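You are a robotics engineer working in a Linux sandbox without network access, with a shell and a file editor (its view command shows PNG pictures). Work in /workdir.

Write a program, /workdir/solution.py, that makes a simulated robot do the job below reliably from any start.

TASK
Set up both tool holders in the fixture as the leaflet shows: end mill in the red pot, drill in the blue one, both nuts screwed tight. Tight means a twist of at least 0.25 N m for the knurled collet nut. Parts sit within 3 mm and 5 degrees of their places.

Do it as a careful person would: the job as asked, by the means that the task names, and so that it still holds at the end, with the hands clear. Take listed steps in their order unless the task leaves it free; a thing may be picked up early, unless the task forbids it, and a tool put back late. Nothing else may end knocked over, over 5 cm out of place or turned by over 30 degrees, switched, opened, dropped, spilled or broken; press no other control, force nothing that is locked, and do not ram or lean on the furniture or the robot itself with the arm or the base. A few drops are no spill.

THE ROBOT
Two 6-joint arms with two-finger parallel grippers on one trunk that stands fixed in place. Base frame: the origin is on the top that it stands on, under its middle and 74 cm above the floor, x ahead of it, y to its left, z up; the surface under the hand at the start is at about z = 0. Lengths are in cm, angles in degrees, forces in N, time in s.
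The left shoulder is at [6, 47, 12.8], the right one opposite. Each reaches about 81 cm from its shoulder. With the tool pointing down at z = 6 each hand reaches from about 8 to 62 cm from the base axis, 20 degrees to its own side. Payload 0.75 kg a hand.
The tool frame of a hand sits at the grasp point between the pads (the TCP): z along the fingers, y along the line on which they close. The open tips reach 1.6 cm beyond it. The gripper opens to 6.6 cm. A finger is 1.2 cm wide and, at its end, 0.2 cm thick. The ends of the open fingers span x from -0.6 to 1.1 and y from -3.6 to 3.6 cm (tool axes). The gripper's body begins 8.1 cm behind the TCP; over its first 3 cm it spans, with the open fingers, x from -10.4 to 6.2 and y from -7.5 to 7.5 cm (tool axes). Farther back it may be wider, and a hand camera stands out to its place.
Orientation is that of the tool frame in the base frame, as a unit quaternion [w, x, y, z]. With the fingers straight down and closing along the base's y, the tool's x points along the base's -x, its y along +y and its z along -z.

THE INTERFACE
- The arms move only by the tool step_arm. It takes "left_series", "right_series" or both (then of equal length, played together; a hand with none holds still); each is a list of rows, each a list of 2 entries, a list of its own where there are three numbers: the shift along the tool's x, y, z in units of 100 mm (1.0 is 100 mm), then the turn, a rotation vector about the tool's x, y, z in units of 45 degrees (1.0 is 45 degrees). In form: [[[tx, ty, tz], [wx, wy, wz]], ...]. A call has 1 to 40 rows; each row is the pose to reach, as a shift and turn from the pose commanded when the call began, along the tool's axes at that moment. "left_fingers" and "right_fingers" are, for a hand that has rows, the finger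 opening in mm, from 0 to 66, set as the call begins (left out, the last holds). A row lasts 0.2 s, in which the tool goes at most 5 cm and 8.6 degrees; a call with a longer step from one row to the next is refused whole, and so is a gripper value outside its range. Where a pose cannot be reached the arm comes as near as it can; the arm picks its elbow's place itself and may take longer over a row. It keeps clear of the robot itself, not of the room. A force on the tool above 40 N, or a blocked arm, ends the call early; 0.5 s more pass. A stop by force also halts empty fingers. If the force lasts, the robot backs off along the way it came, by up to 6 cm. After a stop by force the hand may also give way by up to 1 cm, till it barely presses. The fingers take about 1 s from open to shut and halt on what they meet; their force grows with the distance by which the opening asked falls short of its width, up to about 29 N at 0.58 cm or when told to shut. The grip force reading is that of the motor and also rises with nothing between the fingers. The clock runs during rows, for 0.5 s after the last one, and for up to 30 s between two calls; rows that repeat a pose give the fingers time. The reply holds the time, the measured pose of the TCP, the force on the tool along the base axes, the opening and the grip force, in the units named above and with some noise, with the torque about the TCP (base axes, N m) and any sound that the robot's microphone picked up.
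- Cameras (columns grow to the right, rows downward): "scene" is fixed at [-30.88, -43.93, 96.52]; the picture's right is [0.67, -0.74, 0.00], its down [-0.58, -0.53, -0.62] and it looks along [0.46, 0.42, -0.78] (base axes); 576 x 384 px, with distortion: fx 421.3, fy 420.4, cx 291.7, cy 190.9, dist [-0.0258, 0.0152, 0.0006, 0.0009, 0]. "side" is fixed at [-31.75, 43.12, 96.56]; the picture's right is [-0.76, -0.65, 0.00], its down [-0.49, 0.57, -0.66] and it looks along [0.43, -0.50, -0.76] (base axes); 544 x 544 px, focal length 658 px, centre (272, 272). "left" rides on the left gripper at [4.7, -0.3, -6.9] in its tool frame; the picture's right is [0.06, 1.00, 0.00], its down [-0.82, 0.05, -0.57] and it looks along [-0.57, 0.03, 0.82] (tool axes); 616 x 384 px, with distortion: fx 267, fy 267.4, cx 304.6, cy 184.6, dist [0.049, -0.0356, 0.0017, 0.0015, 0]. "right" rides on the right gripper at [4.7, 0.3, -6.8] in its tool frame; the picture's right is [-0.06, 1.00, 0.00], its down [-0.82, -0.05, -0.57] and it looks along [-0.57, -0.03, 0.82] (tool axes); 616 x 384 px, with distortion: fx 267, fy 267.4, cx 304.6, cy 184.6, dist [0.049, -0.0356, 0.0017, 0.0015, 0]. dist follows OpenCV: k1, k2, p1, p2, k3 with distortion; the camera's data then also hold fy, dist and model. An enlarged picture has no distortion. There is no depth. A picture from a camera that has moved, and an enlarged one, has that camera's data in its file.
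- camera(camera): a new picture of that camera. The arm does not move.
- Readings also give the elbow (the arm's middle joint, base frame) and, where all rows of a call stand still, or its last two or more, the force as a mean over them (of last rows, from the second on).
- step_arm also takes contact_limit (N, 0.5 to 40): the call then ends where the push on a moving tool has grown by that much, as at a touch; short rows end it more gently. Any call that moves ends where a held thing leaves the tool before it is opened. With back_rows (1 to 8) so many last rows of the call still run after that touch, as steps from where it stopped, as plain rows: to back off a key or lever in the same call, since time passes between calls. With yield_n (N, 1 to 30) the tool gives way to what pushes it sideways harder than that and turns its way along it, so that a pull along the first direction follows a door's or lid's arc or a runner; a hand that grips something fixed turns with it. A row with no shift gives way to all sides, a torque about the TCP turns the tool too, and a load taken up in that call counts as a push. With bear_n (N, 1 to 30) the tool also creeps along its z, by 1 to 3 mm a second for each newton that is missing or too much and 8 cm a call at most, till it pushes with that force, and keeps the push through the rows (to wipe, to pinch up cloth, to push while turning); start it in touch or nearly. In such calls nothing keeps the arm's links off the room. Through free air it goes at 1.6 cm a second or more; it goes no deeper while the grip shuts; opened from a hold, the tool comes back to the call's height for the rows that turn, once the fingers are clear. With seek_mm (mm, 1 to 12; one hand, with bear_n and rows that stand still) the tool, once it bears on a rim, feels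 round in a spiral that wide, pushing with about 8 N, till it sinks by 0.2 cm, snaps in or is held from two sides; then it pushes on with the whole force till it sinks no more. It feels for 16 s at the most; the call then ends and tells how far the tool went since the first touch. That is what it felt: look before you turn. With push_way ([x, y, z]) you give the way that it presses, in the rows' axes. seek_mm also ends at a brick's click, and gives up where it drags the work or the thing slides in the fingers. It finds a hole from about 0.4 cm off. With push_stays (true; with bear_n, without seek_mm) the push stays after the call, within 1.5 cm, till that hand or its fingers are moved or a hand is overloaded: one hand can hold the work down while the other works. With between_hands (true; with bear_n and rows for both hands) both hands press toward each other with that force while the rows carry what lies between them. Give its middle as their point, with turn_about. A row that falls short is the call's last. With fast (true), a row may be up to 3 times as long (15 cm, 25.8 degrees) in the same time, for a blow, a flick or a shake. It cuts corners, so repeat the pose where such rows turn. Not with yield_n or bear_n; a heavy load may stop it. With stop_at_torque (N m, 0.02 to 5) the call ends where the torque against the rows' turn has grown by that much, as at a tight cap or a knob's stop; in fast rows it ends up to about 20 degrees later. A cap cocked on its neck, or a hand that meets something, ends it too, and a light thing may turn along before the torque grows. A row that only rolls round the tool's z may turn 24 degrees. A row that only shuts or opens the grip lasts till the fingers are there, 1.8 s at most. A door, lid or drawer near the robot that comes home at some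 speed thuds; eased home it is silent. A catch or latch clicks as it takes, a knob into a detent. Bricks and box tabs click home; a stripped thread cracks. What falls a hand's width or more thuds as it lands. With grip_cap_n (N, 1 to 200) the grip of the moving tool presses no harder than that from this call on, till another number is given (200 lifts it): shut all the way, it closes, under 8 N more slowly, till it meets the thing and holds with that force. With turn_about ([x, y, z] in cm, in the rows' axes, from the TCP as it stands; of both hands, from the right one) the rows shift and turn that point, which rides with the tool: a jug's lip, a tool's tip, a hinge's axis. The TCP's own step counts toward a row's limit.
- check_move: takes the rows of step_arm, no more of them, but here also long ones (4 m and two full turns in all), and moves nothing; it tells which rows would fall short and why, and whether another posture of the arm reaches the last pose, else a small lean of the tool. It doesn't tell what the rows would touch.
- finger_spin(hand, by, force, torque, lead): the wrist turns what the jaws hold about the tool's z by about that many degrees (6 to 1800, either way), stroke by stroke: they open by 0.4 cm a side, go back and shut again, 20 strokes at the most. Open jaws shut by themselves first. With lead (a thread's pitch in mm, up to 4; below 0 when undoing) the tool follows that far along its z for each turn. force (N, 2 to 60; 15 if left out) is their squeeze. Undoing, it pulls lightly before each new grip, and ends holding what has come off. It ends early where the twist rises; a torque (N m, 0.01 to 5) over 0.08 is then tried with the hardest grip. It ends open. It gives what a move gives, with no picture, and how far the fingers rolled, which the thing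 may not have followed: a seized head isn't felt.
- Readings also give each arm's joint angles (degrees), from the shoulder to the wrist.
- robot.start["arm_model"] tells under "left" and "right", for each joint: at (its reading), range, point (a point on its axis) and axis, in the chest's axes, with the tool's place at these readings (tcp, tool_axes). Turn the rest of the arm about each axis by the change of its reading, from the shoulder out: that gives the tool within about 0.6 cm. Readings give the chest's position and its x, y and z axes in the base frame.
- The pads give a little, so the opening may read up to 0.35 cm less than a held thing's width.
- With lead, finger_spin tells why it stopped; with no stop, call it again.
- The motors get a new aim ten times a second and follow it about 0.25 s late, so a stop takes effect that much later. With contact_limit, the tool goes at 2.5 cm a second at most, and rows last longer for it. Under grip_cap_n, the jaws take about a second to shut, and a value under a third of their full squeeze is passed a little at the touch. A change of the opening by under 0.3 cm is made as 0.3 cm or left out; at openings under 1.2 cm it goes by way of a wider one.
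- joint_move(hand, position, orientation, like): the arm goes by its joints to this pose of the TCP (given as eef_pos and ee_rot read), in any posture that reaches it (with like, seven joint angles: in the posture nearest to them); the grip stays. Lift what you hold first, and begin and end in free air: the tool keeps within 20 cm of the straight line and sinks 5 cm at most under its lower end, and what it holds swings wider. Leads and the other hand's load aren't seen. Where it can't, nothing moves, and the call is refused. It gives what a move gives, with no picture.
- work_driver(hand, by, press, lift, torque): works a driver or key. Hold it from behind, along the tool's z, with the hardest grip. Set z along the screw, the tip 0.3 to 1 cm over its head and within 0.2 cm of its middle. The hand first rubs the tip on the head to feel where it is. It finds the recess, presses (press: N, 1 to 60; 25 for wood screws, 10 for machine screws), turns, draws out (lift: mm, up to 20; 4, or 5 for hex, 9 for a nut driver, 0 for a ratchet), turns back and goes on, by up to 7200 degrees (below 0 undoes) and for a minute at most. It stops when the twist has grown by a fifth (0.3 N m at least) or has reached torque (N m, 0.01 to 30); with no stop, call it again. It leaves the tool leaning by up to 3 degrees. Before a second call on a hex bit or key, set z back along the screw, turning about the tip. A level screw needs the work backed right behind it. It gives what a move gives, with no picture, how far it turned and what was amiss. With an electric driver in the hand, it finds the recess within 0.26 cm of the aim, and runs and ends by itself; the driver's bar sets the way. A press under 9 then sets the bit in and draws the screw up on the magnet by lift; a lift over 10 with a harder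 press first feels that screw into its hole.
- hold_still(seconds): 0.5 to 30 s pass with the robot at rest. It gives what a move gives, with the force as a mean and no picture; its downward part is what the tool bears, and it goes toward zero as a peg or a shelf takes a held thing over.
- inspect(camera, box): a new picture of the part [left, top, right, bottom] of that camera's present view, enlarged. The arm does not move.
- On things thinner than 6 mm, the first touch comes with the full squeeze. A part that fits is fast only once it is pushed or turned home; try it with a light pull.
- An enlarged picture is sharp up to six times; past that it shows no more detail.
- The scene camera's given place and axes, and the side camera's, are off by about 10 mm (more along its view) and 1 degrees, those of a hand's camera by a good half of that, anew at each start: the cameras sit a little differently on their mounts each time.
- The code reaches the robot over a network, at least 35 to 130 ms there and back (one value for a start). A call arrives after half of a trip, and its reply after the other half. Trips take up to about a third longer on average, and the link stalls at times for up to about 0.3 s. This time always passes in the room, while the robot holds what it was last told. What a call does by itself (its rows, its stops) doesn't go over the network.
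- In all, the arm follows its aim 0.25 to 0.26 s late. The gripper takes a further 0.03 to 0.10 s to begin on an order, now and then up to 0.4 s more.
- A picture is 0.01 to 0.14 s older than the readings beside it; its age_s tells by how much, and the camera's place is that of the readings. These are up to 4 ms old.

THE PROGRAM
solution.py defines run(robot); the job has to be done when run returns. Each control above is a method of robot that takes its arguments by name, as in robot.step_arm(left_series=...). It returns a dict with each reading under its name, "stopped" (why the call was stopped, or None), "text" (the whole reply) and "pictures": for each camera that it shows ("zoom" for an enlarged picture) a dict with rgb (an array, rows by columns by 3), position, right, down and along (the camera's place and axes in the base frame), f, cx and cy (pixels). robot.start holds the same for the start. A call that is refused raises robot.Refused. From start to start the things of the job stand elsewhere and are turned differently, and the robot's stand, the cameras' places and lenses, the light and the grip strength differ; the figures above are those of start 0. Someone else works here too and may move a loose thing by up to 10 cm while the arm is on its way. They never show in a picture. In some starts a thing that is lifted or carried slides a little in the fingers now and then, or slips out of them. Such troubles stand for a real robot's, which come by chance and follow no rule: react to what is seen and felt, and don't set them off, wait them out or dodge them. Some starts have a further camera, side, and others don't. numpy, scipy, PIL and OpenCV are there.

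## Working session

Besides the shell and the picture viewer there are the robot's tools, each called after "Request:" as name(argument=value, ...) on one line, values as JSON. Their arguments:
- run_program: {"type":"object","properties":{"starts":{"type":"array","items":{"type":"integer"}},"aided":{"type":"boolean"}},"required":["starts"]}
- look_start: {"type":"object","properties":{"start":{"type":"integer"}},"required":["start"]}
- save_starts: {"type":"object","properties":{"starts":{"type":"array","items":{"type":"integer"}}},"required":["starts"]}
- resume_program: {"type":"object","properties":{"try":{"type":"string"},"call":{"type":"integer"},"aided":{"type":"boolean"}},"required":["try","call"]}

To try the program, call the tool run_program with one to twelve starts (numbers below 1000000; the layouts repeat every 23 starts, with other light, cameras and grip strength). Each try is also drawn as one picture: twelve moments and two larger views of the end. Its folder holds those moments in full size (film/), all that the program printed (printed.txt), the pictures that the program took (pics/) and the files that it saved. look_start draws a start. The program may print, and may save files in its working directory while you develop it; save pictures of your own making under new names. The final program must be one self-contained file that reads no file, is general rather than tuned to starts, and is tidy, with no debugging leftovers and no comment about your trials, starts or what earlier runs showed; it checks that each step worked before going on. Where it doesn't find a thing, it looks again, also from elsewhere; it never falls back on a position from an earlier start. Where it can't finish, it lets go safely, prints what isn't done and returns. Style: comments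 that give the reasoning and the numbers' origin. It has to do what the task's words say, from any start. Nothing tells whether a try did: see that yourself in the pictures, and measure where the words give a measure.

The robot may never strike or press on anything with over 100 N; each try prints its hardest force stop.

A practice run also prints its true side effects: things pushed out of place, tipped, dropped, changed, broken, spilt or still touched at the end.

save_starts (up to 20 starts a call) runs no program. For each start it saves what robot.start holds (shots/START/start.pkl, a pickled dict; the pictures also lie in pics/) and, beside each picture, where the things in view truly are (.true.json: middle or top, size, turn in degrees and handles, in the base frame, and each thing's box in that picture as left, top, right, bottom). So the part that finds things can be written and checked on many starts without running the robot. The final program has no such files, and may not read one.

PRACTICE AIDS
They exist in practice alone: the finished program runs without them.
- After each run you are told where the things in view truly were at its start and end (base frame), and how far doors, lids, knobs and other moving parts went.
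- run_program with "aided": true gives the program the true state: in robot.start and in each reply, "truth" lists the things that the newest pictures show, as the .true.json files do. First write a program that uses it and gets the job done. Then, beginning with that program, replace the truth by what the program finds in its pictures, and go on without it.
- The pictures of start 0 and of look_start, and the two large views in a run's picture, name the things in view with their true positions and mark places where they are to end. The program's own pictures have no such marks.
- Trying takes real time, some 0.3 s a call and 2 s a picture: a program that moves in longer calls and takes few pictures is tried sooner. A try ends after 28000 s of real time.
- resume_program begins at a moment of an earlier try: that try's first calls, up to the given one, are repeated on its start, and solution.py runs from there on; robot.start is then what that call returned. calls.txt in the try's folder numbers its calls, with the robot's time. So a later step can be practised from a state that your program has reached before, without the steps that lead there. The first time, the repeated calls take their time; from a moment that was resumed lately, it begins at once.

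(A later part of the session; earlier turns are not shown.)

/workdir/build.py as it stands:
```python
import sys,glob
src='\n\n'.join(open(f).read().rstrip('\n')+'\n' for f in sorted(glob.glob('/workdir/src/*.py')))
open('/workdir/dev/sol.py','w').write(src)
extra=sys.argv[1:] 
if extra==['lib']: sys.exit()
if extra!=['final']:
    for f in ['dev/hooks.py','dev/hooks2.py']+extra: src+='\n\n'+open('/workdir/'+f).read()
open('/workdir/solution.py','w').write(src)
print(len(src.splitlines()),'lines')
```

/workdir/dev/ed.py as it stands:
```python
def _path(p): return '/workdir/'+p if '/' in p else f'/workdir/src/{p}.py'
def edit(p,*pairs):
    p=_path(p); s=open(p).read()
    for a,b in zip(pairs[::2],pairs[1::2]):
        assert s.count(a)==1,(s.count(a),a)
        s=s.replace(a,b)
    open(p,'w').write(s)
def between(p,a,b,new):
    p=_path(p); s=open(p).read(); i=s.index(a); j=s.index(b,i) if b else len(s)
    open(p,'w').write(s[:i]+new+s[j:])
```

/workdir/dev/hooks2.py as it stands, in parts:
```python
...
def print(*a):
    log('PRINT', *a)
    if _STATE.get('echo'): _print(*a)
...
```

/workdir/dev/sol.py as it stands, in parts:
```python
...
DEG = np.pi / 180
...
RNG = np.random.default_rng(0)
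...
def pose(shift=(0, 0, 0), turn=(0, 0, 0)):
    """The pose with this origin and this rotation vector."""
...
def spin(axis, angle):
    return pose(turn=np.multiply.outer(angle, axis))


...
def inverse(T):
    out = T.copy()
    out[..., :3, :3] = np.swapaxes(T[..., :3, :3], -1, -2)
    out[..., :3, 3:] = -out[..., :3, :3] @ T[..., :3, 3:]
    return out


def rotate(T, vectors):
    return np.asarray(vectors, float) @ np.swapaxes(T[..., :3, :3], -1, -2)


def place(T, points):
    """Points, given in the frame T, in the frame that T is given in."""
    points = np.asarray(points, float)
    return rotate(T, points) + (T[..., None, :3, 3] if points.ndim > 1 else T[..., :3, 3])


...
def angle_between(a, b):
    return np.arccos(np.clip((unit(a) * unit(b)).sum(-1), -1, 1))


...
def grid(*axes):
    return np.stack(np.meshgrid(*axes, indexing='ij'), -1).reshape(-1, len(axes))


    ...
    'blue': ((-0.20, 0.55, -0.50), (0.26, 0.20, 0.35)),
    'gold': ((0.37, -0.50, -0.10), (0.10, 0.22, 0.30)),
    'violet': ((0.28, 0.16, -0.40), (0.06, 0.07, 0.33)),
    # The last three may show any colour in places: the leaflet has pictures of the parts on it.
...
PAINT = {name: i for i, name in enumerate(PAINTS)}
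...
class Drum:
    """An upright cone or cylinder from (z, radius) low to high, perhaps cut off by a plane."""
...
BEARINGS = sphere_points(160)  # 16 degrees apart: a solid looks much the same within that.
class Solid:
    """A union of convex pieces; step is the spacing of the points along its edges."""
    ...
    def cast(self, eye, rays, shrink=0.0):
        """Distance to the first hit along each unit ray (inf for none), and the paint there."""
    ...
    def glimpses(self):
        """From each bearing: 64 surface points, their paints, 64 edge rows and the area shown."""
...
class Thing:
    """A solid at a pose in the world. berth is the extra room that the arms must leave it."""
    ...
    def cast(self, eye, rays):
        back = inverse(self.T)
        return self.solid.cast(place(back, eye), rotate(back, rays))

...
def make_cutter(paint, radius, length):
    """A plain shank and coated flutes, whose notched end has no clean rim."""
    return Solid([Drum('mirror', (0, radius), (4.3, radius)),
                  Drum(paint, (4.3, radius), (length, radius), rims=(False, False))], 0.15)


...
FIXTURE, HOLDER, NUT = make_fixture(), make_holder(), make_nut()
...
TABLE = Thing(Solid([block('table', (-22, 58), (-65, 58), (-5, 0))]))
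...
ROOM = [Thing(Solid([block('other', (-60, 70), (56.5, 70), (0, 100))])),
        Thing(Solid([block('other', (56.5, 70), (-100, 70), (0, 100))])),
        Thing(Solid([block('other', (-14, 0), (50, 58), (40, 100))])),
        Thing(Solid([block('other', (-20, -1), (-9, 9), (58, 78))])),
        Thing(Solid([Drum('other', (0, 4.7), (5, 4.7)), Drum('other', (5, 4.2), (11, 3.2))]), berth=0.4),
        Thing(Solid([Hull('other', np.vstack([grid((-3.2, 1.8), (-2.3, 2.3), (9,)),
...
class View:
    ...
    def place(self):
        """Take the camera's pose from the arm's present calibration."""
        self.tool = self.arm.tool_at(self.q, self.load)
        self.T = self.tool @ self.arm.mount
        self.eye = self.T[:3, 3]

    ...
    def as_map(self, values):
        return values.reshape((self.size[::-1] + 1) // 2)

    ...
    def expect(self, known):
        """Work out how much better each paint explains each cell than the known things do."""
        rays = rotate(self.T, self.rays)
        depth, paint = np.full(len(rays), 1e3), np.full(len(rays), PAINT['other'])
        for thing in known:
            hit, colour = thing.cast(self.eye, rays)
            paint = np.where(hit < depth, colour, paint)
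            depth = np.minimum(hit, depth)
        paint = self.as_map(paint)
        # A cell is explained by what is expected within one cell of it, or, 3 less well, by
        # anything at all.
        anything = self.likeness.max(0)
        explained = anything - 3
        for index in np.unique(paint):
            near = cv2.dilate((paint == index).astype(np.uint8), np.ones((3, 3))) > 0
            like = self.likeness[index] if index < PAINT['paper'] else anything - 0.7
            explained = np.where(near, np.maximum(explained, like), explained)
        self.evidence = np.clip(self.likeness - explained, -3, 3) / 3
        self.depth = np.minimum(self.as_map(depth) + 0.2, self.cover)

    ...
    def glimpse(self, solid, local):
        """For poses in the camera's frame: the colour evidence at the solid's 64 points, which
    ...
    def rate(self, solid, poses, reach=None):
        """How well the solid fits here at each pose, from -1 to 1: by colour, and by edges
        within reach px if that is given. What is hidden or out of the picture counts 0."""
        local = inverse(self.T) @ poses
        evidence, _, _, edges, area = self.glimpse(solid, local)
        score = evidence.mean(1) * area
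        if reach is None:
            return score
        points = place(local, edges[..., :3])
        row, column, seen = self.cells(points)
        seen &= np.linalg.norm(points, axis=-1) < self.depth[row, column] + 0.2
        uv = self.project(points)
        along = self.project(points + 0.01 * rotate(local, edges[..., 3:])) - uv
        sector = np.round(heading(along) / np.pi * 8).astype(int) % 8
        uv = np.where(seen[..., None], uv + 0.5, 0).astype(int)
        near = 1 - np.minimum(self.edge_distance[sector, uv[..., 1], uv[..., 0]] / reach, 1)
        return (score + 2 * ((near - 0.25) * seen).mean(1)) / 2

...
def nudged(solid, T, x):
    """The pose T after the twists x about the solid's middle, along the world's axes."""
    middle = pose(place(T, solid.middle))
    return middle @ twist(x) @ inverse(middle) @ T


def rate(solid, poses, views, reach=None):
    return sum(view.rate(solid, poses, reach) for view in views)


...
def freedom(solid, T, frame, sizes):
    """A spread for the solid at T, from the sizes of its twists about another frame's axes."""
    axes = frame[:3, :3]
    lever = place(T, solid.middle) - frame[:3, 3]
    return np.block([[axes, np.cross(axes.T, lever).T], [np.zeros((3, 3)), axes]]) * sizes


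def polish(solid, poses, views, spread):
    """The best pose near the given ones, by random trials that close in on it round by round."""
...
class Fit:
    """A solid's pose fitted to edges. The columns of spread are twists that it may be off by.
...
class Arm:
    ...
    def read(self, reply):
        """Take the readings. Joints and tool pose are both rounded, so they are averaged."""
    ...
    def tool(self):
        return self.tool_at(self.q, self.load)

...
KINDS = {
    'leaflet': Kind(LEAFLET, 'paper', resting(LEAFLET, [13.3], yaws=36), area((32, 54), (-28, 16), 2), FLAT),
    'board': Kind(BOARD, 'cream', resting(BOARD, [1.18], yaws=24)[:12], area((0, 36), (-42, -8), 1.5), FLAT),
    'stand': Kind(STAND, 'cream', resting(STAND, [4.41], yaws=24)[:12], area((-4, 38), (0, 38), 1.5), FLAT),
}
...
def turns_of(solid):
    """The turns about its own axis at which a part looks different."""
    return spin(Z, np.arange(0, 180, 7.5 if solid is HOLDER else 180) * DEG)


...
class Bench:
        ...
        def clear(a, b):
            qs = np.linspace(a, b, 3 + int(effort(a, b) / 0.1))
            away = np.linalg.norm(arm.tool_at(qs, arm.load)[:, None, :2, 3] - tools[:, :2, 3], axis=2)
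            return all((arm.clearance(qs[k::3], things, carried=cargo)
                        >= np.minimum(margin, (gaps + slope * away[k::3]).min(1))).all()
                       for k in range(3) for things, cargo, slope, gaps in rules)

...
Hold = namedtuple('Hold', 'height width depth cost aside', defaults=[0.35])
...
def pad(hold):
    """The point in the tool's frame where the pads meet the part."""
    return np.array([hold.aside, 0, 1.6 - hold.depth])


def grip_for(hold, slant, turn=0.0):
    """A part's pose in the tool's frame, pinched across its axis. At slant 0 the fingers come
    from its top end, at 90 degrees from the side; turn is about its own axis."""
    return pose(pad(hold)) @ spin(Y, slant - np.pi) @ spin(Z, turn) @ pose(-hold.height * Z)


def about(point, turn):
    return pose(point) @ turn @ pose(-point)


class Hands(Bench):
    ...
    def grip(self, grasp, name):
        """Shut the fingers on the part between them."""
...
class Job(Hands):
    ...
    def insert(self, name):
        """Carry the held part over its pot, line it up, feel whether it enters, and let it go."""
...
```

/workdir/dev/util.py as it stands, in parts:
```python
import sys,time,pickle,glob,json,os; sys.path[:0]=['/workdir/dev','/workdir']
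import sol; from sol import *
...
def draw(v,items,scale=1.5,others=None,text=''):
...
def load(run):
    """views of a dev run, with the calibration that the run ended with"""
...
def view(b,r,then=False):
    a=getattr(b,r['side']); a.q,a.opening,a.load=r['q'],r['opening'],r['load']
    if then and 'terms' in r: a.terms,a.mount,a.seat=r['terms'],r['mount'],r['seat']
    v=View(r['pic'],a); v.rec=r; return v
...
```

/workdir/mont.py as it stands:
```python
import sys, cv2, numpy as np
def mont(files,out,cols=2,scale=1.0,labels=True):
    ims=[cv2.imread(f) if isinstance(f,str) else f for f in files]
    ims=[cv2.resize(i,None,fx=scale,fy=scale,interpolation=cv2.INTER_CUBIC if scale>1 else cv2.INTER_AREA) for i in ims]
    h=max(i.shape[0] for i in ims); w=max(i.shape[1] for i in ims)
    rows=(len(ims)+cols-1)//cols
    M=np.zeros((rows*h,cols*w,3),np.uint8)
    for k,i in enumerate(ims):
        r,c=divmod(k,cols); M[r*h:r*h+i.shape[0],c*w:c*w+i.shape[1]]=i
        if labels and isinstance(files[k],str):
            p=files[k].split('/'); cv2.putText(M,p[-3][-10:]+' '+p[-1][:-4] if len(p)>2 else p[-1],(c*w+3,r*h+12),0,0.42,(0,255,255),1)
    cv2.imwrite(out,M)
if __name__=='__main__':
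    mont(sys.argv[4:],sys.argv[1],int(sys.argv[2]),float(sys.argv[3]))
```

```bash
cd /workdir/dev; cat > /tmp/e2.py <<'E'
import sys; sys.path.insert(0,'/workdir/dev')
from ed import *
edit('20_solids', "'gold': ((0.37, -0.50, -0.10), (0.10, 0.22, 0.30))", "'gold': ((0.42, -0.72, -0.45), (0.10, 0.30, 0.55))",
 "'violet': ((0.28, 0.16, -0.40), (0.06, 0.07, 0.33))", "'violet': ((0.30, 0.20, -0.60), (0.06, 0.07, 0.42))")
edit('30_vision', "        paint = self.as_map(paint)\n", "        paint = np.where(self.cover < self.as_map(depth), PAINT['black'], self.as_map(paint))\n")
edit('30_vision', """        evidence, _, _, edges, area = self.glimpse(solid, local)
        score = evidence.mean(1) * area
""", """        evidence, _, _, edges, area = self.glimpse(solid, local)
        score = evidence.mean(1) * area
""")
E
python3 /tmp/e2.py; cd ..; python3 build.py lib; cd dev; cat > t26.py <<'E'
# in-hand benchmark
from util import *
D=pickle.load(open('inhand.pkl','rb')); rng=np.random.default_rng(1)
def cases(part,step=1):
    out=[]
    for d in D:
        if d['name'][1]!=part: continue
        ok=abs(min(d['tilt'],180-d['tilt'])-min(d['ttilt'],180-d['ttilt']))<2.5
        if part=='cutter' and d['run'][:3]=='022':
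            g=[e for e in D if e['run']==d['run'] and e['k']==5][0]['grip'] if d['name'][0]=='blue' else grip_for(Hold(6.2,1,1.0,0,.3),0)
            d=dict(d,grip=g); ok=d['k']<10 or d['k'] in(17,28,29,30)
        if ok: out.append(d)
    return out[::step]
_cache={}
def setup(d):
    if d['run'] not in _cache: _cache.clear(); _cache[d['run']]=load(d['run'])
    b,R=_cache[d['run']]; r=R['views'][d['k']]; v=view(b,r,True)
    others=[Thing(FIXTURE if n=='fixture' else KINDS[n].solid,T) for n,T in r['things'].items() if n!=d['name']]+ROOM
    v.expect([TABLE]+others); return v,others
def overlap(view,solid,T):
    depth,paint=map(view.as_map,Thing(solid,T).cast(view.eye,rotate(view.T,view.rays)))
    seen=depth<view.depth
    return np.take_along_axis(view.evidence,paint[None],0)[0][seen].sum(),seen.sum()
def near_rate(view,solid,poses,reach):
    local=inverse(view.T)@poses
    bearing=((inverse(local)[:,:3,3]-solid.middle)@BEARINGS.T).argmax(1)
    pts=place(local,solid.glimpses[0][bearing]); ev,seen,_,_,area=view.glimpse(solid,local)
    w=1/(pts**2).sum(-1); col=(ev*w).mean(1)*area*np.sum((place(view.hinge,[0,0,0])-view.eye)**2)
    return col
def candidates(v,others,name,hold,grip,wide_s=(0.5,20*DEG)):
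    solid=KINDS[name].solid; home=v.tool@grip; v.hinge=hinge=v.tool@pose(pad(hold))
    narrow,wide=(freedom(solid,home,hinge,np.array([s,0.03,s,0.005,w,0.005])) for s,w in ((0.12,2*DEG),wide_s))
    trials=nudged(solid,np.resize(home@turns_of(solid),(4000,4,4)),RNG.normal(size=(4000,6))@wide.T)
    guess,_=polish(solid,trials[np.argsort(-v.rate(solid,trials,12))[:12]],[v],narrow)
    return [Fit(solid,T,[v],others,narrow,(6,4,3,2,2)) for T in (home,guess)]
def err(v,name,T,grip):
    g=inverse(v.tool)@T; return np.linalg.norm(np.cross(g[:3,3]-grip[:3,3],grip[:3,2])),abs((g[:3,3]-grip[:3,3])@grip[:3,2]),angle_between(g[:3,2],grip[:3,2])/DEG
def perturb(grip,hold,slide,swing):
    return about(pad(hold),spin(Y,swing*DEG))@grip@pose(slide*Z)
if __name__=='__main__':
  for part in sys.argv[1].split(','):
    rows=[]
    for d in cases(part,int(sys.argv[2])):
        v,others=setup(d); hold=Hold(*d['hold'],0,0 if part=='nut' else .35); solid=KINDS[d['name']].solid
        for lab,(sl,sw) in dict(none=(rng.normal()*.05,rng.normal()),slide=(rng.choice([-.5,.5]),0),swing=(0,rng.choice([-12,12])),big=(.3,rng.choice([-30,30]))).items():
            fits=candidates(v,others,d['name'],hold,perturb(d['grip'],hold,sl,sw))
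            o=[overlap(v,solid,f.T) for f in fits]; ot=overlap(v,solid,v.tool@d['grip'])
            rows.append(dict(lab=lab,id=(d['run'],d['k']),e=[err(v,d['name'],f.T,d['grip']) for f in fits],sup=[f.support for f in fits],cnt=[f.count for f in fits],ov=o,ot=ot,rate=[v.rate(solid,f.T[None],3)[0] for f in fits]))
    pickle.dump(rows,open(f'/tmp/rows_{part}.pkl','wb'))
    for lab in ('none','slide','swing','big'):
        r=[x for x in rows if x['lab']==lab]; E=np.array([x['e'] for x in r])
        print(part,lab,len(r),'narrow',np.percentile(E[:,0],[50,90],axis=0).T.round(2).tolist(),'wide',np.percentile(E[:,1],[50,90],axis=0).T.round(2).tolist())
E
time python3 t26.py cutter 1 & (time python3 t26.py holder,collet,nut 3); wait
```

```text
cutter none 36 narrow [[0.02, 0.07], [0.03, 0.07], [0.27, 0.73]] wide [[0.11, 0.31], [0.24, 0.68], [1.47, 5.89]]
cutter slide 36 narrow [[0.12, 0.16], [0.45, 0.52], [0.68, 1.57]] wide [[0.1, 0.25], [0.16, 0.87], [1.23, 7.91]]
cutter swing 36 narrow [[0.99, 1.4], [0.1, 0.18], [10.92, 13.32]] wide [[0.11, 0.33], [0.24, 0.79], [1.59, 7.32]]
cutter big 36 narrow [[2.78, 3.16], [0.99, 1.2], [29.32, 31.27]] wide [[0.1, 0.25], [0.2, 0.61], [1.58, 4.01]]
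holder none 31 narrow [[0.01, 0.1], [0.0, 0.11], [0.07, 0.5]] wide [[0.05, 0.4], [0.09, 0.34], [0.55, 3.1]]
holder slide 31 narrow [[0.23, 0.4], [0.46, 0.5], [1.43, 2.11]] wide [[0.06, 0.36], [0.05, 0.34], [0.41, 2.44]]
holder swing 31 narrow [[1.67, 1.78], [0.17, 0.3], [11.48, 12.72]] wide [[0.05, 0.36], [0.04, 0.34], [0.45, 2.82]]
holder big 31 narrow [[4.0, 4.22], [1.36, 1.53], [29.63, 31.43]] wide [[0.05, 0.33], [0.08, 0.23], [0.5, 2.21]]
collet none 18 narrow [[0.01, 0.02], [0.01, 0.03], [0.13, 0.32]] wide [[0.02, 0.45], [0.02, 0.12], [0.34, 11.18]]
collet slide 18 narrow [[0.16, 0.21], [0.53, 0.57], [2.84, 5.43]] wide [[0.03, 1.01], [0.03, 0.36], [0.63, 19.5]]
collet swing 18 narrow [[0.51, 0.68], [0.18, 0.29], [10.37, 16.44]] wide [[0.02, 0.48], [0.03, 0.12], [0.41, 11.07]]
collet big 18 narrow [[1.22, 1.31], [0.47, 0.64], [29.65, 30.81]] wide [[0.04, 0.74], [0.04, 0.28], [1.06, 19.07]]
nut none 15 narrow [[0.0, 0.01], [0.0, 0.01], [0.08, 0.14]] wide [[0.01, 0.11], [0.01, 0.09], [0.42, 1.36]]
nut slide 15 narrow [[0.1, 0.15], [0.39, 0.5], [1.29, 1.93]] wide [[0.01, 0.78], [0.01, 0.43], [0.42, 13.8]]
nut swing 15 narrow [[0.07, 0.11], [0.04, 0.08], [2.98, 9.83]] wide [[0.02, 0.87], [0.01, 0.45], [0.34, 14.24]]
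nut big 15 narrow [[0.52, 0.7], [0.33, 0.44], [29.78, 31.21]] wide [[0.01, 0.12], [0.01, 0.1], [0.25, 1.64]]
real	1m10.016s
user	1m6.178s
sys	0m0.463s

real	1m58.121s
user	2m22.610s
sys	0m4.431s
```

```bash
cd /workdir/dev; python3 - <<'E'
from util import *
D=pickle.load(open('inhand.pkl','rb')); line=''
for d in D:
    if d['name'][1]=='cutter' or d['run']=='015_start1' and d['k']>130 or d['run'][:3]>'015': continue
    g=d['grip']; h=d['hold']; p=place(g,h[0]*Z)
    if d['first']: print(line); line=f"{d['run'][:3]}_{d['run'][9:]} {d['name'][1][:3]} {h[0]}:"
    line+=f" ({p[0]:.1f},{p[2]:.1f},{np.arctan2(-g[0,2],-g[2,2])/DEG:.0f}|{d['tilt']-d['ttilt']:.0f})"
print(line)
E
grep -h -E "slipped|left the tool" /workdir/runs/01[2-5]*/log.txt | cut -c1-150 | head; grep -l -E "slipped|left the tool" /workdir/runs/01[2-5]*/log.txt
```

```text
014_1 hol 8.2: (0.2,0.4,-70|-0) (0.2,0.4,-70|-0) (0.2,0.4,-70|-0)
014_1 hol 8.2: (0.3,0.6,-102|1) (0.3,0.6,-102|0)
014_1 hol 8.2: (0.0,1.1,-92|2) (0.0,1.0,-92|2)
014_1 hol 8.2: (0.1,0.7,-91|1) (0.1,0.7,-91|2)
014_1 hol 8.2: (0.2,0.7,-91|1) (0.2,0.6,-90|1)
014_1 hol 8.2: (0.2,0.6,-90|0) (0.2,0.7,-90|-0)
014_1 hol 8.2: (0.2,0.6,-91|1) (0.2,0.6,-91|2)
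014_1 hol 8.2: (0.0,0.4,-90|0) (0.0,0.4,-90|1)
014_1 hol 8.2: (0.2,0.9,-91|1) (0.1,0.9,-92|2)
014_1 hol 8.2: (0.2,1.0,-91|1) (0.1,0.9,-91|2)
014_11 hol 8.2: (0.0,0.9,-46|5) (-0.2,0.8,-49|-2) (0.2,0.7,-44|-3) (0.3,0.7,-42|-2) (0.2,0.7,-43|-0)
014_11 hol 6.1: (0.4,0.8,-101|0)
014_14 hol 8.2: (0.3,0.8,-45|5) (0.3,0.8,-45|-3) (0.3,0.8,-45|-5)
014_14 hol 8.2: (0.5,0.6,110|0) (0.5,0.6,110|0)
014_14 hol 8.2: (0.5,0.8,-70|-1) (0.5,0.8,-70|-0) (0.5,0.8,-70|-0)
014_3 hol 8.2: (0.4,1.1,-41|-1) (0.4,1.1,-41|0)
014_3 hol 6.1: (0.1,0.9,-91|0) (0.1,1.0,-92|-0)
014_3 hol 8.2: (0.4,0.3,-89|0) (0.4,0.2,-90|-0)
014_3 hol 8.2: (0.2,0.5,-90|0) (0.2,0.5,-90|1)
014_3 hol 8.2: (0.2,0.7,-90|0) (0.1,0.7,-90|-0)
014_3 hol 8.2: (0.3,0.5,-90|0) (0.3,0.4,-90|0)
014_3 hol 8.2: (0.3,0.4,-89|0) (0.2,0.4,-90|0)
014_6 hol 8.2: (0.2,0.6,-70|-0) (0.3,0.4,-69|-0) (0.3,0.4,-69|-1)
014_6 hol 8.2: (0.1,0.5,-70|0) (0.1,0.5,-70|-1) (0.1,0.4,-68|-0) (0.1,0.4,-69|-2)
014_9 hol 8.2: (0.4,0.7,-70|-1) (0.1,0.9,-70|-0) (0.1,0.8,-70|-0)
014_9 hol 10.3: (0.3,1.3,-55|0) (0.7,2.7,-32|-22)
014_9 hol 8.2: (0.4,0.5,-60|-0) (0.6,0.8,-57|-0) (0.6,0.8,-57|-0)
015_1 hol 8.2: (0.3,0.6,-70|0) (0.3,0.6,-70|-0)
015_1 hol 8.2: (0.3,0.5,-107|1) (0.3,0.5,-107|0)
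015_1 hol 8.2: (0.2,0.3,59|0) (0.3,0.2,58|-0) (0.3,0.2,58|-0) (0.3,0.2,58|-0) (0.2,0.2,58|-1)
015_1 col 2.75: (0.4,1.0,0|1) (0.3,1.1,-2|2)
015_1 col 2.75: (0.1,1.0,-5|5) (0.3,0.8,-1|-1)
015_1 col 2.75: (0.2,0.8,-1|1) (0.2,0.8,-1|0)
015_1 col 2.75: (0.3,1.0,-1|1) (0.3,1.0,-1|1)
015_1 col 2.75: (0.3,1.2,-1|1) (0.3,1.2,-1|-1)
015_1 col 2.75: (0.3,0.9,-3|2) (0.4,0.7,-1|-0)
015_1 col 2.75: (0.2,0.8,-6|6) (0.2,0.7,-1|-1)
015_11 hol 8.2: (0.2,0.6,40|0) (0.3,0.6,41|1) (0.3,0.6,41|1)
015_13 hol 8.2: (0.3,0.6,-69|-1) (0.5,0.9,-68|0) (0.4,1.0,-69|0) (0.4,0.9,-68|-1)
015_13 hol 8.2: (0.1,0.3,-100|0) (0.1,0.2,-98|0)
015_13 hol 8.2: (0.3,0.5,-70|-0) (0.3,0.5,-70|-0) (0.3,0.4,-70|-1)
015_13 col 2.75: (0.4,1.2,-10|2) (0.4,1.1,-10|-1)
015_13 col 2.75: (0.3,1.2,0|0) (0.4,1.4,-0|0)
015_16 hol 8.2: (0.3,0.5,-90|-0) (0.2,0.8,-89|0)
015_16 hol 8.2: (0.5,0.7,-70|-1) (0.5,0.7,-69|-0) (0.5,0.7,-69|-0)
015_3 hol 8.2: (0.3,0.8,-42|1) (0.3,0.8,-42|0) (0.3,0.8,-42|-1)
015_6 hol 8.2: (0.3,0.6,-70|0) (0.3,0.6,-70|-0)
015_6 hol 8.2: (0.2,0.6,-70|-0) (0.3,0.5,-70|-0)
015_6 col 2.75: (0.2,1.1,-0|-1) (0.2,1.1,-1|1)
015_6 col 2.75: (0.5,1.3,0|1) (0.4,1.3,0|-1)
015_6 col 2.75: (0.2,1.0,-0|0) (0.2,1.0,-0|0)
015_6 col 2.75: (0.3,0.9,0|-1) (0.3,0.9,-0|0)
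015_6 col 2.75: (0.3,0.9,-0|0) (0.3,0.9,-1|1)
015_6 col 2.75: (0.4,1.3,-0|0) (0.4,1.3,-0|-0)
015_6 col 2.75: (0.3,1.2,-1|1) (0.4,1.1,-0|-1)
015_6 col 2.75: (0.3,1.1,-7|7) (0.2,1.2,-0|-0)
015_6 col 2.75: (0.3,1.2,-1|1) (0.3,1.2,-0|-0)
[ 35   85.9 c   26] !! step_arm stopped in row 1 (left hand): the held thing left the tool; the commanded pose is now the measured one []
    raise Stuck(f'the {describe(name)} slipped out of the fingers')
<run_path>.Stuck: the holder for the blue pot slipped out of the fingers
[ 47  114.2 c   24] !! step_arm stopped in row 25 (left hand): the held thing left the tool; the commanded pose is now the measured one ['heard: thud'
[ 47  114.2 c   24] STUCK the left arm was stopped (stopped in row 25 (left hand): the held thing left the tool; the commanded pose is now the measure
<run_path>.Stuck: the left arm was stopped (stopped in row 25 (left hand): the held thing left the tool; the commanded pose is now the measured one)
[145  347.0 c   54] !! step_arm stopped in row 12 (right hand): the held thing left the tool; the commanded pose is now the measured one []
[ 53  123.0 c   25] !! step_arm stopped in row 9 (left hand): the held thing left the tool; the commanded pose is now the measured one []
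[ 53  123.0 c   25] STUCK the left arm was stopped (stopped in row 9 (left hand): the held thing left the tool; the commanded pose is now the measured
<run_path>.Stuck: the left arm was stopped (stopped in row 9 (left hand): the held thing left the tool; the commanded pose is now the measured one)
/workdir/runs/013_start6/log.txt
/workdir/runs/014_start11/log.txt
/workdir/runs/015_start1/log.txt
/workdir/runs/015_start11/log.txt
```

```bash
cd /workdir/dev; cat > t27.py <<'E'
from t26 import *
import t26
def merit(v,solid,fit,n0,c0):
    return overlap(v,solid,fit.T)[0]/n0, fit.count*(fit.support-.3)/c0
def cands(v,others,name,hold,grip,K=4):
    solid=KINDS[name].solid; home=v.tool@grip; v.hinge=v.tool@pose(pad(hold))
    across,along,swing=grid(np.linspace(-.4,.4,5),np.linspace(-1,1,21),np.arange(-40,41,2)*DEG).T
    grips=about(pad(hold),spin(Y,swing))@grip@pose(np.outer(along,Z)+np.outer(across,np.cross(grip[1,:3],Z)))
    poses=v.tool@grips
    col=near_rate(v,solid,poses,0); both=v.rate(solid,poses,6); edge=2*both-v.rate(solid,poses)
    pen=PA*(across/.4)**2+PB*np.abs(along)+PC*np.abs(swing)
    s=WC*col+edge-pen; picks=[]
    for _ in range(K):
        k=s.argmax(); picks.append(k); s=np.where((np.abs(swing-swing[k])<3*DEG)&(np.abs(along-along[k])<.15),-9,s)
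    out=[]
    for T,p in [(home,0)]+[(poses[k],pen[k]) for k in picks]:
        f=Fit(solid,T,[v],others,freedom(solid,T,v.hinge,np.array([.1,.03,.1,.005,1.5*DEG,.005])),(4,3,2,2)); f.pen=p; out.append(f)
    return out
PA,PB,PC,WC=.15,.05,.1,1.0
if __name__=='__main__':
  for part in sys.argv[1].split(','):
    rows=[]
    for d in cases(part,int(sys.argv[2])):
        v,others=setup(d); hold=Hold(*d['hold'],0,0 if part=='nut' else .35); solid=KINDS[d['name']].solid
        for lab,(sl,sw) in dict(none=(rng.normal()*.05,rng.normal()),slide=(rng.choice([-.35,.35]),0),swing=(0,rng.choice([-9,9])),big=(.3,rng.choice([-31,31]))).items():
            fits=cands(v,others,d['name'],hold,perturb(d['grip'],hold,sl,sw))
            o=[overlap(v,solid,f.T) for f in fits]
            rows.append(dict(lab=lab,id=(d['run'],d['k']),e=[err(v,d['name'],f.T,d['grip']) for f in fits],sup=[f.support for f in fits],cnt=[f.count for f in fits],ov=o,pen=[f.pen for f in fits],rate=[v.rate(solid,f.T[None],3)[0] for f in fits]))
    pickle.dump(rows,open(f'/tmp/rows_{part}.pkl','wb'))
E
cat > t28.py <<'E'
from util import *
def ev(part,f,name):
    rows=pickle.load(open(f'/tmp/rows_{part}.pkl','rb')); s=f'{part[:3]} {name:8s}'
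    for lab in ('none','slide','swing','big'):
        E=[]
        for x in rows:
            if x['lab']!=lab: continue
            ov=np.array(x['ov'],float); cnt=np.array(x['cnt']); m=f(ov[:,0]/ov[:,1].mean(),cnt*(np.array(x['sup'])-.3)/cnt.mean(),np.array(x['rate']),np.array(x['pen']),np.arange(len(cnt))==0,np.array(x['e']))
            E.append(x['e'][int(np.argmax(m))])
        E=np.array(E); p=np.percentile(E,[50,90,100],axis=0); s+=f' | {lab} '+' '.join(f'{a:.2f}' for a in p[:,0])+' z'+f'{p[1,1]:.2f}'
    print(s)
for part in ('cutter','holder','collet','nut'):
    ev(part,lambda c,e,r,p,h,E:-E[:,0]-.3*E[:,1],'oracle')
    ev(part,lambda c,e,r,p,h,E:np.arange(len(c))==1,'first')
    ev(part,lambda c,e,r,p,h,E:c-p+.03*h,'col')
    ev(part,lambda c,e,r,p,h,E:e-p+.03*h,'edge')
    ev(part,lambda c,e,r,p,h,E:c+e-p+.05*h,'both')
    ev(part,lambda c,e,r,p,h,E:2*c+e-p+.05*h,'2c+e')
E
python3 t27.py cutter,nut 1 & python3 t27.py holder,collet 2; wait; python3 t28.py
```

```text
cut oracle   | none 0.02 0.06 0.10 z0.05 | slide 0.03 0.08 0.10 z0.19 | swing 0.04 0.09 0.25 z0.19 | big 0.04 0.10 0.16 z0.19
cut first    | none 0.06 0.19 0.49 z0.28 | slide 0.07 0.21 0.44 z0.31 | swing 0.08 0.21 0.50 z0.29 | big 0.08 0.22 0.50 z0.38
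cut col      | none 0.04 0.22 0.43 z0.26 | slide 0.08 0.14 0.28 z0.35 | swing 0.15 0.72 1.02 z0.27 | big 0.11 0.24 3.03 z0.33
cut edge     | none 0.02 0.11 0.30 z0.12 | slide 0.09 0.14 0.38 z0.35 | swing 0.06 0.29 1.17 z0.53 | big 0.07 0.22 0.49 z0.50
cut both     | none 0.03 0.18 0.49 z0.24 | slide 0.09 0.22 0.38 z0.35 | swing 0.07 0.40 1.17 z0.32 | big 0.07 0.23 0.49 z0.36
cut 2c+e     | none 0.07 0.25 0.43 z0.28 | slide 0.09 0.23 0.51 z0.33 | swing 0.10 0.29 0.70 z0.39 | big 0.10 0.23 3.03 z0.43
hol oracle   | none 0.01 0.03 0.24 z0.06 | slide 0.01 0.08 0.14 z0.11 | swing 0.01 0.06 1.03 z0.10 | big 0.01 0.06 4.19 z0.12
hol first    | none 0.01 0.24 5.85 z0.12 | slide 0.01 0.33 5.81 z0.15 | swing 0.02 0.32 5.94 z0.12 | big 0.02 0.43 6.03 z0.28
hol col      | none 0.01 0.11 0.68 z0.07 | slide 0.11 0.23 0.86 z0.36 | swing 0.52 1.33 1.39 z0.18 | big 0.14 3.98 4.19 z1.31
hol edge     | none 0.01 0.11 0.23 z0.19 | slide 0.01 0.08 0.41 z0.27 | swing 0.04 0.21 1.03 z0.19 | big 0.03 0.21 6.06 z0.25
hol both     | none 0.01 0.11 0.23 z0.20 | slide 0.01 0.07 0.15 z0.26 | swing 0.04 0.21 1.03 z0.19 | big 0.04 0.21 4.19 z0.26
hol 2c+e     | none 0.01 0.11 0.23 z0.20 | slide 0.01 0.08 0.15 z0.26 | swing 0.04 0.21 1.03 z0.22 | big 0.04 0.21 4.19 z0.26
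col oracle   | none 0.01 0.01 0.02 z0.02 | slide 0.01 0.01 0.08 z0.02 | swing 0.01 0.02 0.03 z0.02 | big 0.01 0.02 0.03 z0.02
col first    | none 0.01 0.06 0.36 z0.02 | slide 0.01 0.03 0.27 z0.03 | swing 0.01 0.03 0.27 z0.02 | big 0.01 0.03 0.27 z0.02
col col      | none 0.01 0.02 0.03 z0.02 | slide 0.01 0.09 0.16 z0.33 | swing 0.01 0.10 0.45 z0.03 | big 0.01 0.04 0.19 z0.04
col edge     | none 0.01 0.02 0.03 z0.02 | slide 0.01 0.03 0.08 z0.03 | swing 0.01 0.02 0.04 z0.02 | big 0.01 0.02 1.83 z0.06
col both     | none 0.01 0.02 0.03 z0.02 | slide 0.01 0.02 0.08 z0.03 | swing 0.01 0.03 0.08 z0.03 | big 0.01 0.02 0.04 z0.04
col 2c+e     | none 0.01 0.02 0.03 z0.02 | slide 0.01 0.02 0.08 z0.03 | swing 0.01 0.03 0.08 z0.03 | big 0.01 0.02 0.04 z0.04
nut oracle   | none 0.00 0.01 0.01 z0.01 | slide 0.00 0.01 0.06 z0.01 | swing 0.00 0.01 0.20 z0.01 | big 0.00 0.01 0.37 z0.01
nut first    | none 0.01 0.02 0.37 z0.01 | slide 0.01 0.03 0.49 z0.02 | swing 0.01 0.02 0.34 z0.01 | big 0.01 0.04 0.48 z0.01
nut col      | none 0.00 0.01 0.02 z0.01 | slide 0.02 0.07 0.84 z0.20 | swing 0.06 0.18 0.64 z0.07 | big 0.42 0.63 0.73 z0.43
nut edge     | none 0.00 0.01 0.02 z0.01 | slide 0.01 0.02 0.06 z0.02 | swing 0.01 0.03 0.20 z0.01 | big 0.01 0.02 0.50 z0.01
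nut both     | none 0.00 0.01 0.02 z0.01 | slide 0.01 0.02 0.52 z0.02 | swing 0.01 0.03 0.20 z0.01 | big 0.01 0.02 0.50 z0.01
nut 2c+e     | none 0.00 0.01 0.02 z0.01 | slide 0.01 0.02 0.52 z0.02 | swing 0.01 0.03 0.50 z0.01 | big 0.01 0.02 0.50 z0.01/workdir/dev/t28.py:8: RuntimeWarning: invalid value encountered in divide
  ov=np.array(x['ov'],float); cnt=np.array(x['cnt']); m=f(ov[:,0]/ov[:,1].mean(),cnt*(np.array(x['sup'])-.3)/cnt.mean(),np.array(x['rate']),np.array(x['pen']),np.arange(len(cnt))==0,np.array(x['e']))
```

```bash
cd /workdir/dev; cat > t29.py <<'E'
import t27,t26; from t27 import *
def mk(paint,r,l,step,top):
    return Solid([Drum('mirror',(0,r),(4.3,r)),Drum(paint,(4.3,r),(l,r),rims=(False,top))],step)
step,top,L=float(sys.argv[1]),int(sys.argv[2]),float(sys.argv[3])
for c,p,r,l in (('red','violet',.6,8.3),('blue','gold',.4,8.2)): KINDS[c,'cutter']=KINDS[c,'cutter']._replace(solid=mk(p,r,l+L,step,bool(top)))
rows=[]
for d in cases('cutter',1):
    v,others=setup(d); hold=Hold(*d['hold'],0,.35); solid=KINDS[d['name']].solid
    for lab,(sl,sw) in dict(none=(rng.normal()*.05,rng.normal()),slide=(rng.choice([-.35,.35]),0),swing=(0,rng.choice([-9,9])),big=(.3,rng.choice([-31,31]))).items():
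        fits=cands(v,others,d['name'],hold,perturb(d['grip'],hold,sl,sw))
        o=[overlap(v,solid,f.T) for f in fits]
        rows.append(dict(lab=lab,id=(d['run'],d['k']),e=[err(v,d['name'],f.T,d['grip']) for f in fits],sup=[f.support for f in fits],cnt=[f.count for f in fits],ov=o,pen=[f.pen for f in fits],rate=[v.rate(solid,f.T[None],3)[0] for f in fits]))
pickle.dump(rows,open(f'/tmp/rows_cut{sys.argv[1]}_{top}.pkl','wb'))
E
python3 t29.py 0.06 0 0 & python3 t29.py 0.06 1 0; wait; sed -i "s/^for part in (.*/for part in sys.argv[1:]:/" t28.py; python3 t28.py cut0.06_0 cut0.06_1
```

```text
cut oracle   | none 0.02 0.06 0.10 z0.05 | slide 0.03 0.08 0.15 z0.26 | swing 0.04 0.08 0.34 z0.25 | big 0.04 0.07 0.34 z0.28
cut first    | none 0.06 0.20 1.64 z0.30 | slide 0.07 0.17 1.66 z0.39 | swing 0.06 0.20 1.68 z0.31 | big 0.06 0.22 1.68 z0.30
cut col      | none 0.02 0.07 0.15 z0.23 | slide 0.10 0.27 0.89 z0.36 | swing 0.25 0.84 1.03 z0.23 | big 0.10 0.41 3.03 z0.31
cut edge     | none 0.02 0.07 0.19 z0.06 | slide 0.08 0.15 0.29 z0.37 | swing 0.06 0.31 1.16 z0.46 | big 0.06 0.27 3.17 z0.48
cut both     | none 0.02 0.08 0.24 z0.16 | slide 0.08 0.24 0.32 z0.34 | swing 0.06 0.26 1.16 z0.33 | big 0.06 0.31 3.03 z0.46
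cut 2c+e     | none 0.03 0.19 0.36 z0.31 | slide 0.08 0.23 0.32 z0.34 | swing 0.07 0.42 0.90 z0.31 | big 0.07 0.31 3.03 z0.37
cut oracle   | none 0.02 0.06 0.08 z0.07 | slide 0.02 0.09 0.16 z0.31 | swing 0.04 0.12 0.27 z0.29 | big 0.04 0.12 0.14 z0.29
cut first    | none 0.06 0.22 0.44 z0.35 | slide 0.07 0.30 0.51 z0.37 | swing 0.07 0.38 0.48 z0.34 | big 0.08 0.35 0.48 z0.34
cut col      | none 0.06 0.24 0.44 z0.28 | slide 0.10 0.36 3.39 z0.45 | swing 0.18 0.82 1.09 z0.34 | big 0.18 0.39 3.08 z0.48
cut edge     | none 0.03 0.24 0.38 z0.31 | slide 0.09 0.26 0.40 z0.39 | swing 0.07 0.46 1.16 z0.35 | big 0.07 0.28 2.87 z0.31
cut both     | none 0.04 0.27 0.38 z0.31 | slide 0.08 0.26 0.40 z0.37 | swing 0.08 0.35 0.87 z0.34 | big 0.07 0.28 0.40 z0.34
cut 2c+e     | none 0.07 0.34 0.47 z0.38 | slide 0.09 0.34 0.46 z0.37 | swing 0.08 0.35 0.87 z0.35 | big 0.09 0.30 3.08 z0.40/workdir/dev/t28.py:8: RuntimeWarning: invalid value encountered in divide
  ov=np.array(x['ov'],float); cnt=np.array(x['cnt']); m=f(ov[:,0]/ov[:,1].mean(),cnt*(np.array(x['sup'])-.3)/cnt.mean(),np.array(x['rate']),np.array(x['pen']),np.arange(len(cnt))==0,np.array(x['e']))
```

```bash
cd /workdir/dev; cat > t30.py <<'E'
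import t27,t26; from t27 import *
def mk(paint,r,l,step,top):
    return Solid([Drum('mirror',(0,r),(4.3,r)),Drum(paint,(4.3,r),(l,r),rims=(False,top))],step)
for c,p,r,l in (('red','violet',.6,8.3),('blue','gold',.4,8.2)): KINDS[c,'cutter']=KINDS[c,'cutter']._replace(solid=mk(p,r,l,.06,False))
ims=[]
for d in cases('cutter',1):
    v,others=setup(d); hold=Hold(*d['hold'],0,.35); solid=KINDS[d['name']].solid
    fits=cands(v,others,d['name'],hold,perturb(d['grip'],hold,0,9)); f=fits[1]; e=err(v,d['name'],f.T,d['grip'])
    if e[0]>.13 and len(ims)<8:
        print(d['run'],d['k'],np.round(e,2),overlap(v,solid,f.T),overlap(v,solid,v.tool@d['grip']),f.support,f.count)
        im=draw(v,[(solid,f.T)],2.5); im2=draw(v,[(solid,v.tool@d['grip'])],2.5)
        ims.append(np.vstack([x[int(70*2.5):int(310*2.5),int(245*2.5):int(325*2.5)] for x in (im,im2)]))
cv2.imwrite('/workdir/v/a.png',np.hstack(ims))
E
python3 t30.py
```

```text
015_start1 202 [ 1.68  0.22 13.05] (np.float32(241.46532), np.int64(804)) (np.float32(327.47485), np.int64(568)) 0.48120300751879697 133
022_start13 6 [0.36 0.18 3.39] (np.float32(366.11328), np.int64(508)) (np.float32(362.52603), np.int64(578)) 0.6831683168316832 101
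022_start13 7 [0.21 0.07 2.48] (np.float32(295.6831), np.int64(622)) (np.float32(342.85953), np.int64(577)) 0.75 108
022_start13 8 [0.14 0.2  2.74] (np.float32(391.20093), np.int64(579)) (np.float32(358.8776), np.int64(577)) 0.5700934579439252 107
022_start13 9 [0.24 0.1  2.41] (np.float32(404.00635), np.int64(540)) (np.float32(378.07748), np.int64(578)) 0.6851851851851852 108
023_start13 23 [0.22 0.12 1.79] (np.float32(986.73126), np.int64(2438)) (np.float32(860.84607), np.int64(2623)) 0.6730769230769231 104
```

View /workdir/v/a.png

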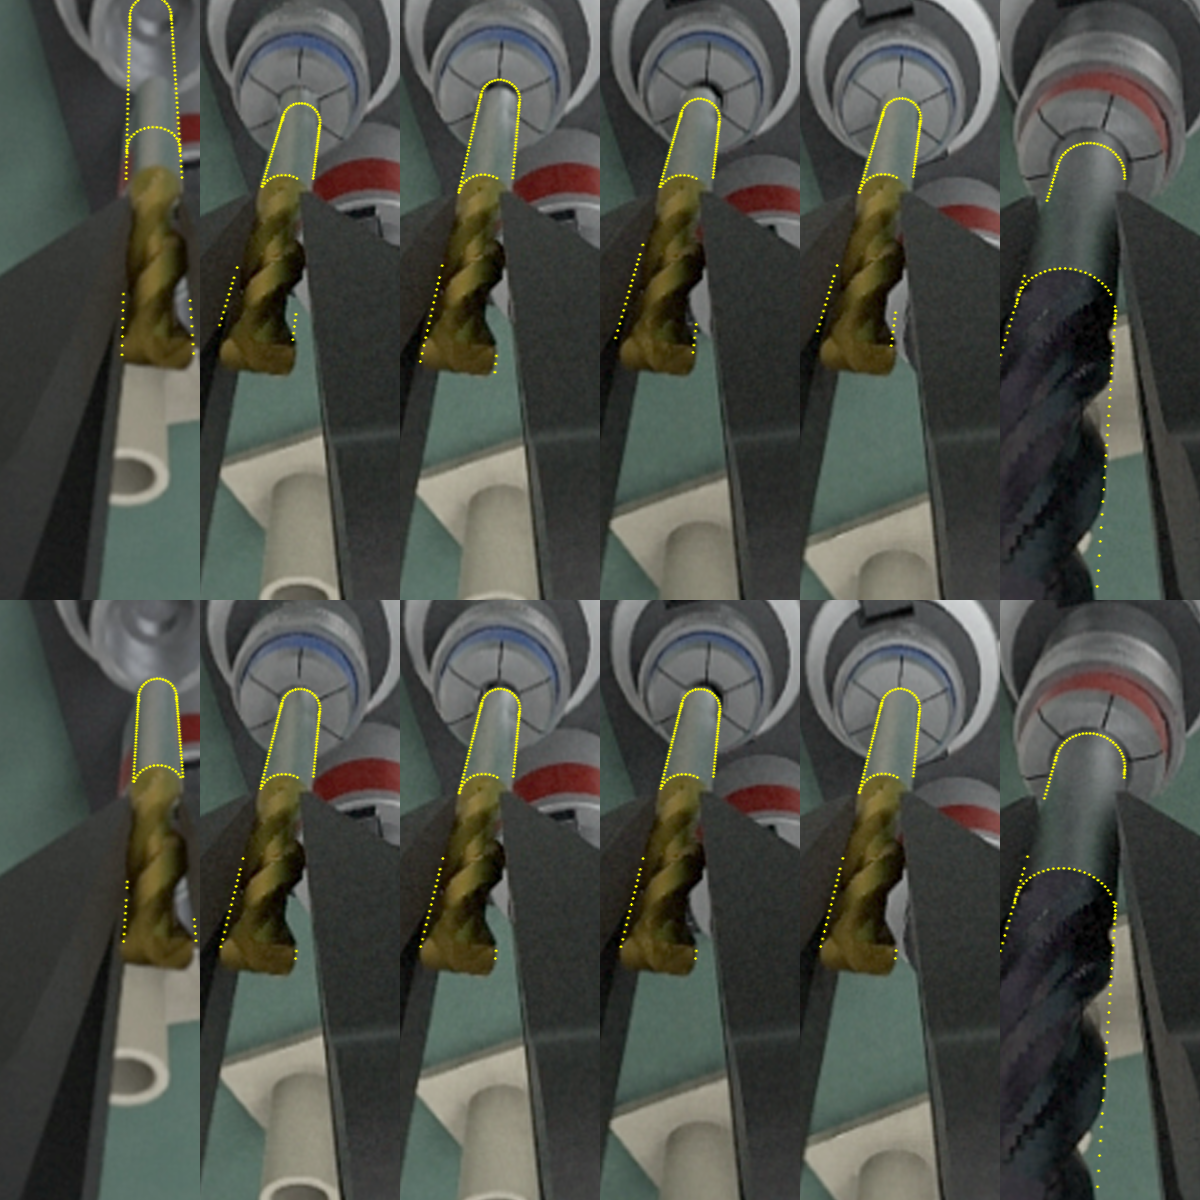

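```bash
cd /workdir/dev; cat > /tmp/e3.py <<'E'
import sys; sys.path.insert(0,'/workdir/dev')
from ed import *
edit('25_shapes', "rims=(False, False))], 0.15)", "rims=(False, False))], 0.06)")
E
python3 /tmp/e3.py; (cd ..; python3 build.py lib); sed -i 's/col=near_rate(v,solid,poses,0); both/col=v.rate(solid,poses); both/; s/np.arange(-40,41,2)\*DEG/np.arange(-90,91,3)*DEG/; s/<3\*DEG/<4*DEG/; s/^PA,PB,PC,WC=.*/PA,PB,PC,WC=.15,.05,.2,1.0/' t27.py
python3 - <<'E'
s=open('t28.py').read(); s=s[:s.index("    ev(part,lambda c,e,r,p,h,E:np.ar")]+'''    ev(part,lambda c,e,r,p,h,E:e-p+.05*h,'edge')
    ev(part,lambda c,e,r,p,h,E:e+r-p+.05*h,'e+r .05')
    ev(part,lambda c,e,r,p,h,E:e+r-p+.1*h,'e+r .1')
    ev(part,lambda c,e,r,p,h,E:e+.5*c-p+.08*h,'e+.5c')
'''
open('t28.py','w').write(s)
E
python3 t27.py cutter,nut 1 & python3 t27.py holder,collet 2; wait; python3 t28.py cutter holder collet nut 2>/dev/null
```

```text
cut oracle   | none 0.02 0.06 0.10 z0.05 | slide 0.02 0.07 0.14 z0.16 | swing 0.03 0.07 0.36 z0.12 | big 0.04 0.10 0.34 z0.20
cut edge     | none 0.02 0.07 0.18 z0.06 | slide 0.08 0.13 0.45 z0.34 | swing 0.04 0.36 1.16 z0.51 | big 0.06 0.26 3.17 z0.38
cut e+r .05  | none 0.03 0.09 0.35 z0.26 | slide 0.08 0.14 0.45 z0.34 | swing 0.05 0.36 1.16 z0.52 | big 0.05 0.19 0.35 z0.34
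cut e+r .1   | none 0.03 0.08 0.18 z0.06 | slide 0.08 0.13 0.15 z0.33 | swing 0.05 0.36 1.16 z0.43 | big 0.05 0.19 0.35 z0.34
cut e+.5c    | none 0.02 0.07 0.18 z0.06 | slide 0.08 0.13 0.45 z0.34 | swing 0.05 0.37 1.16 z0.33 | big 0.06 0.22 3.17 z0.32
hol oracle   | none 0.01 0.03 0.24 z0.02 | slide 0.01 0.10 0.15 z0.15 | swing 0.01 0.02 0.64 z0.03 | big 0.01 0.08 0.35 z0.10
hol edge     | none 0.01 0.09 0.43 z0.12 | slide 0.01 0.21 1.16 z0.34 | swing 0.01 0.06 0.95 z0.19 | big 0.03 0.20 1.01 z0.28
hol e+r .05  | none 0.01 0.11 0.36 z0.10 | slide 0.01 0.10 0.64 z0.21 | swing 0.01 0.06 0.95 z0.19 | big 0.02 0.15 0.83 z0.26
hol e+r .1   | none 0.01 0.11 0.36 z0.09 | slide 0.01 0.10 0.64 z0.21 | swing 0.01 0.06 0.95 z0.19 | big 0.02 0.15 0.83 z0.26
hol e+.5c    | none 0.01 0.08 0.24 z0.07 | slide 0.01 0.18 1.16 z0.32 | swing 0.01 0.06 0.95 z0.19 | big 0.03 0.20 1.01 z0.28
col oracle   | none 0.01 0.02 0.03 z0.02 | slide 0.01 0.02 0.03 z0.03 | swing 0.01 0.02 0.03 z0.02 | big 0.01 0.02 0.18 z0.02
col edge     | none 0.01 0.02 0.03 z0.02 | slide 0.01 0.03 0.05 z0.02 | swing 0.01 0.03 0.46 z0.03 | big 0.01 0.02 1.86 z0.04
col e+r .05  | none 0.01 0.02 0.03 z0.02 | slide 0.01 0.03 0.09 z0.04 | swing 0.01 0.02 0.21 z0.04 | big 0.01 0.04 0.36 z0.09
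col e+r .1   | none 0.01 0.02 0.03 z0.02 | slide 0.01 0.03 0.09 z0.04 | swing 0.01 0.02 0.21 z0.04 | big 0.01 0.04 0.36 z0.09
col e+.5c    | none 0.01 0.02 0.03 z0.02 | slide 0.01 0.03 0.05 z0.02 | swing 0.01 0.02 0.08 z0.03 | big 0.01 0.02 0.18 z0.03
nut oracle   | none 0.00 0.01 0.02 z0.01 | slide 0.00 0.01 0.05 z0.01 | swing 0.00 0.01 0.06 z0.01 | big 0.00 0.01 0.37 z0.01
nut edge     | none 0.00 0.01 0.02 z0.01 | slide 0.00 0.02 0.05 z0.03 | swing 0.00 0.03 0.20 z0.01 | big 0.00 0.01 0.37 z0.01
nut e+r .05  | none 0.00 0.01 0.02 z0.01 | slide 0.00 0.02 0.63 z0.03 | swing 0.00 0.03 0.63 z0.01 | big 0.00 0.01 0.65 z0.01
nut e+r .1   | none 0.00 0.01 0.02 z0.01 | slide 0.01 0.02 0.63 z0.03 | swing 0.00 0.03 0.20 z0.01 | big 0.00 0.01 0.65 z0.01
nut e+.5c    | none 0.00 0.01 0.02 z0.01 | slide 0.01 0.02 0.06 z0.03 | swing 0.00 0.03 0.20 z0.01 | big 0.00 0.01 0.37 z0.01
```

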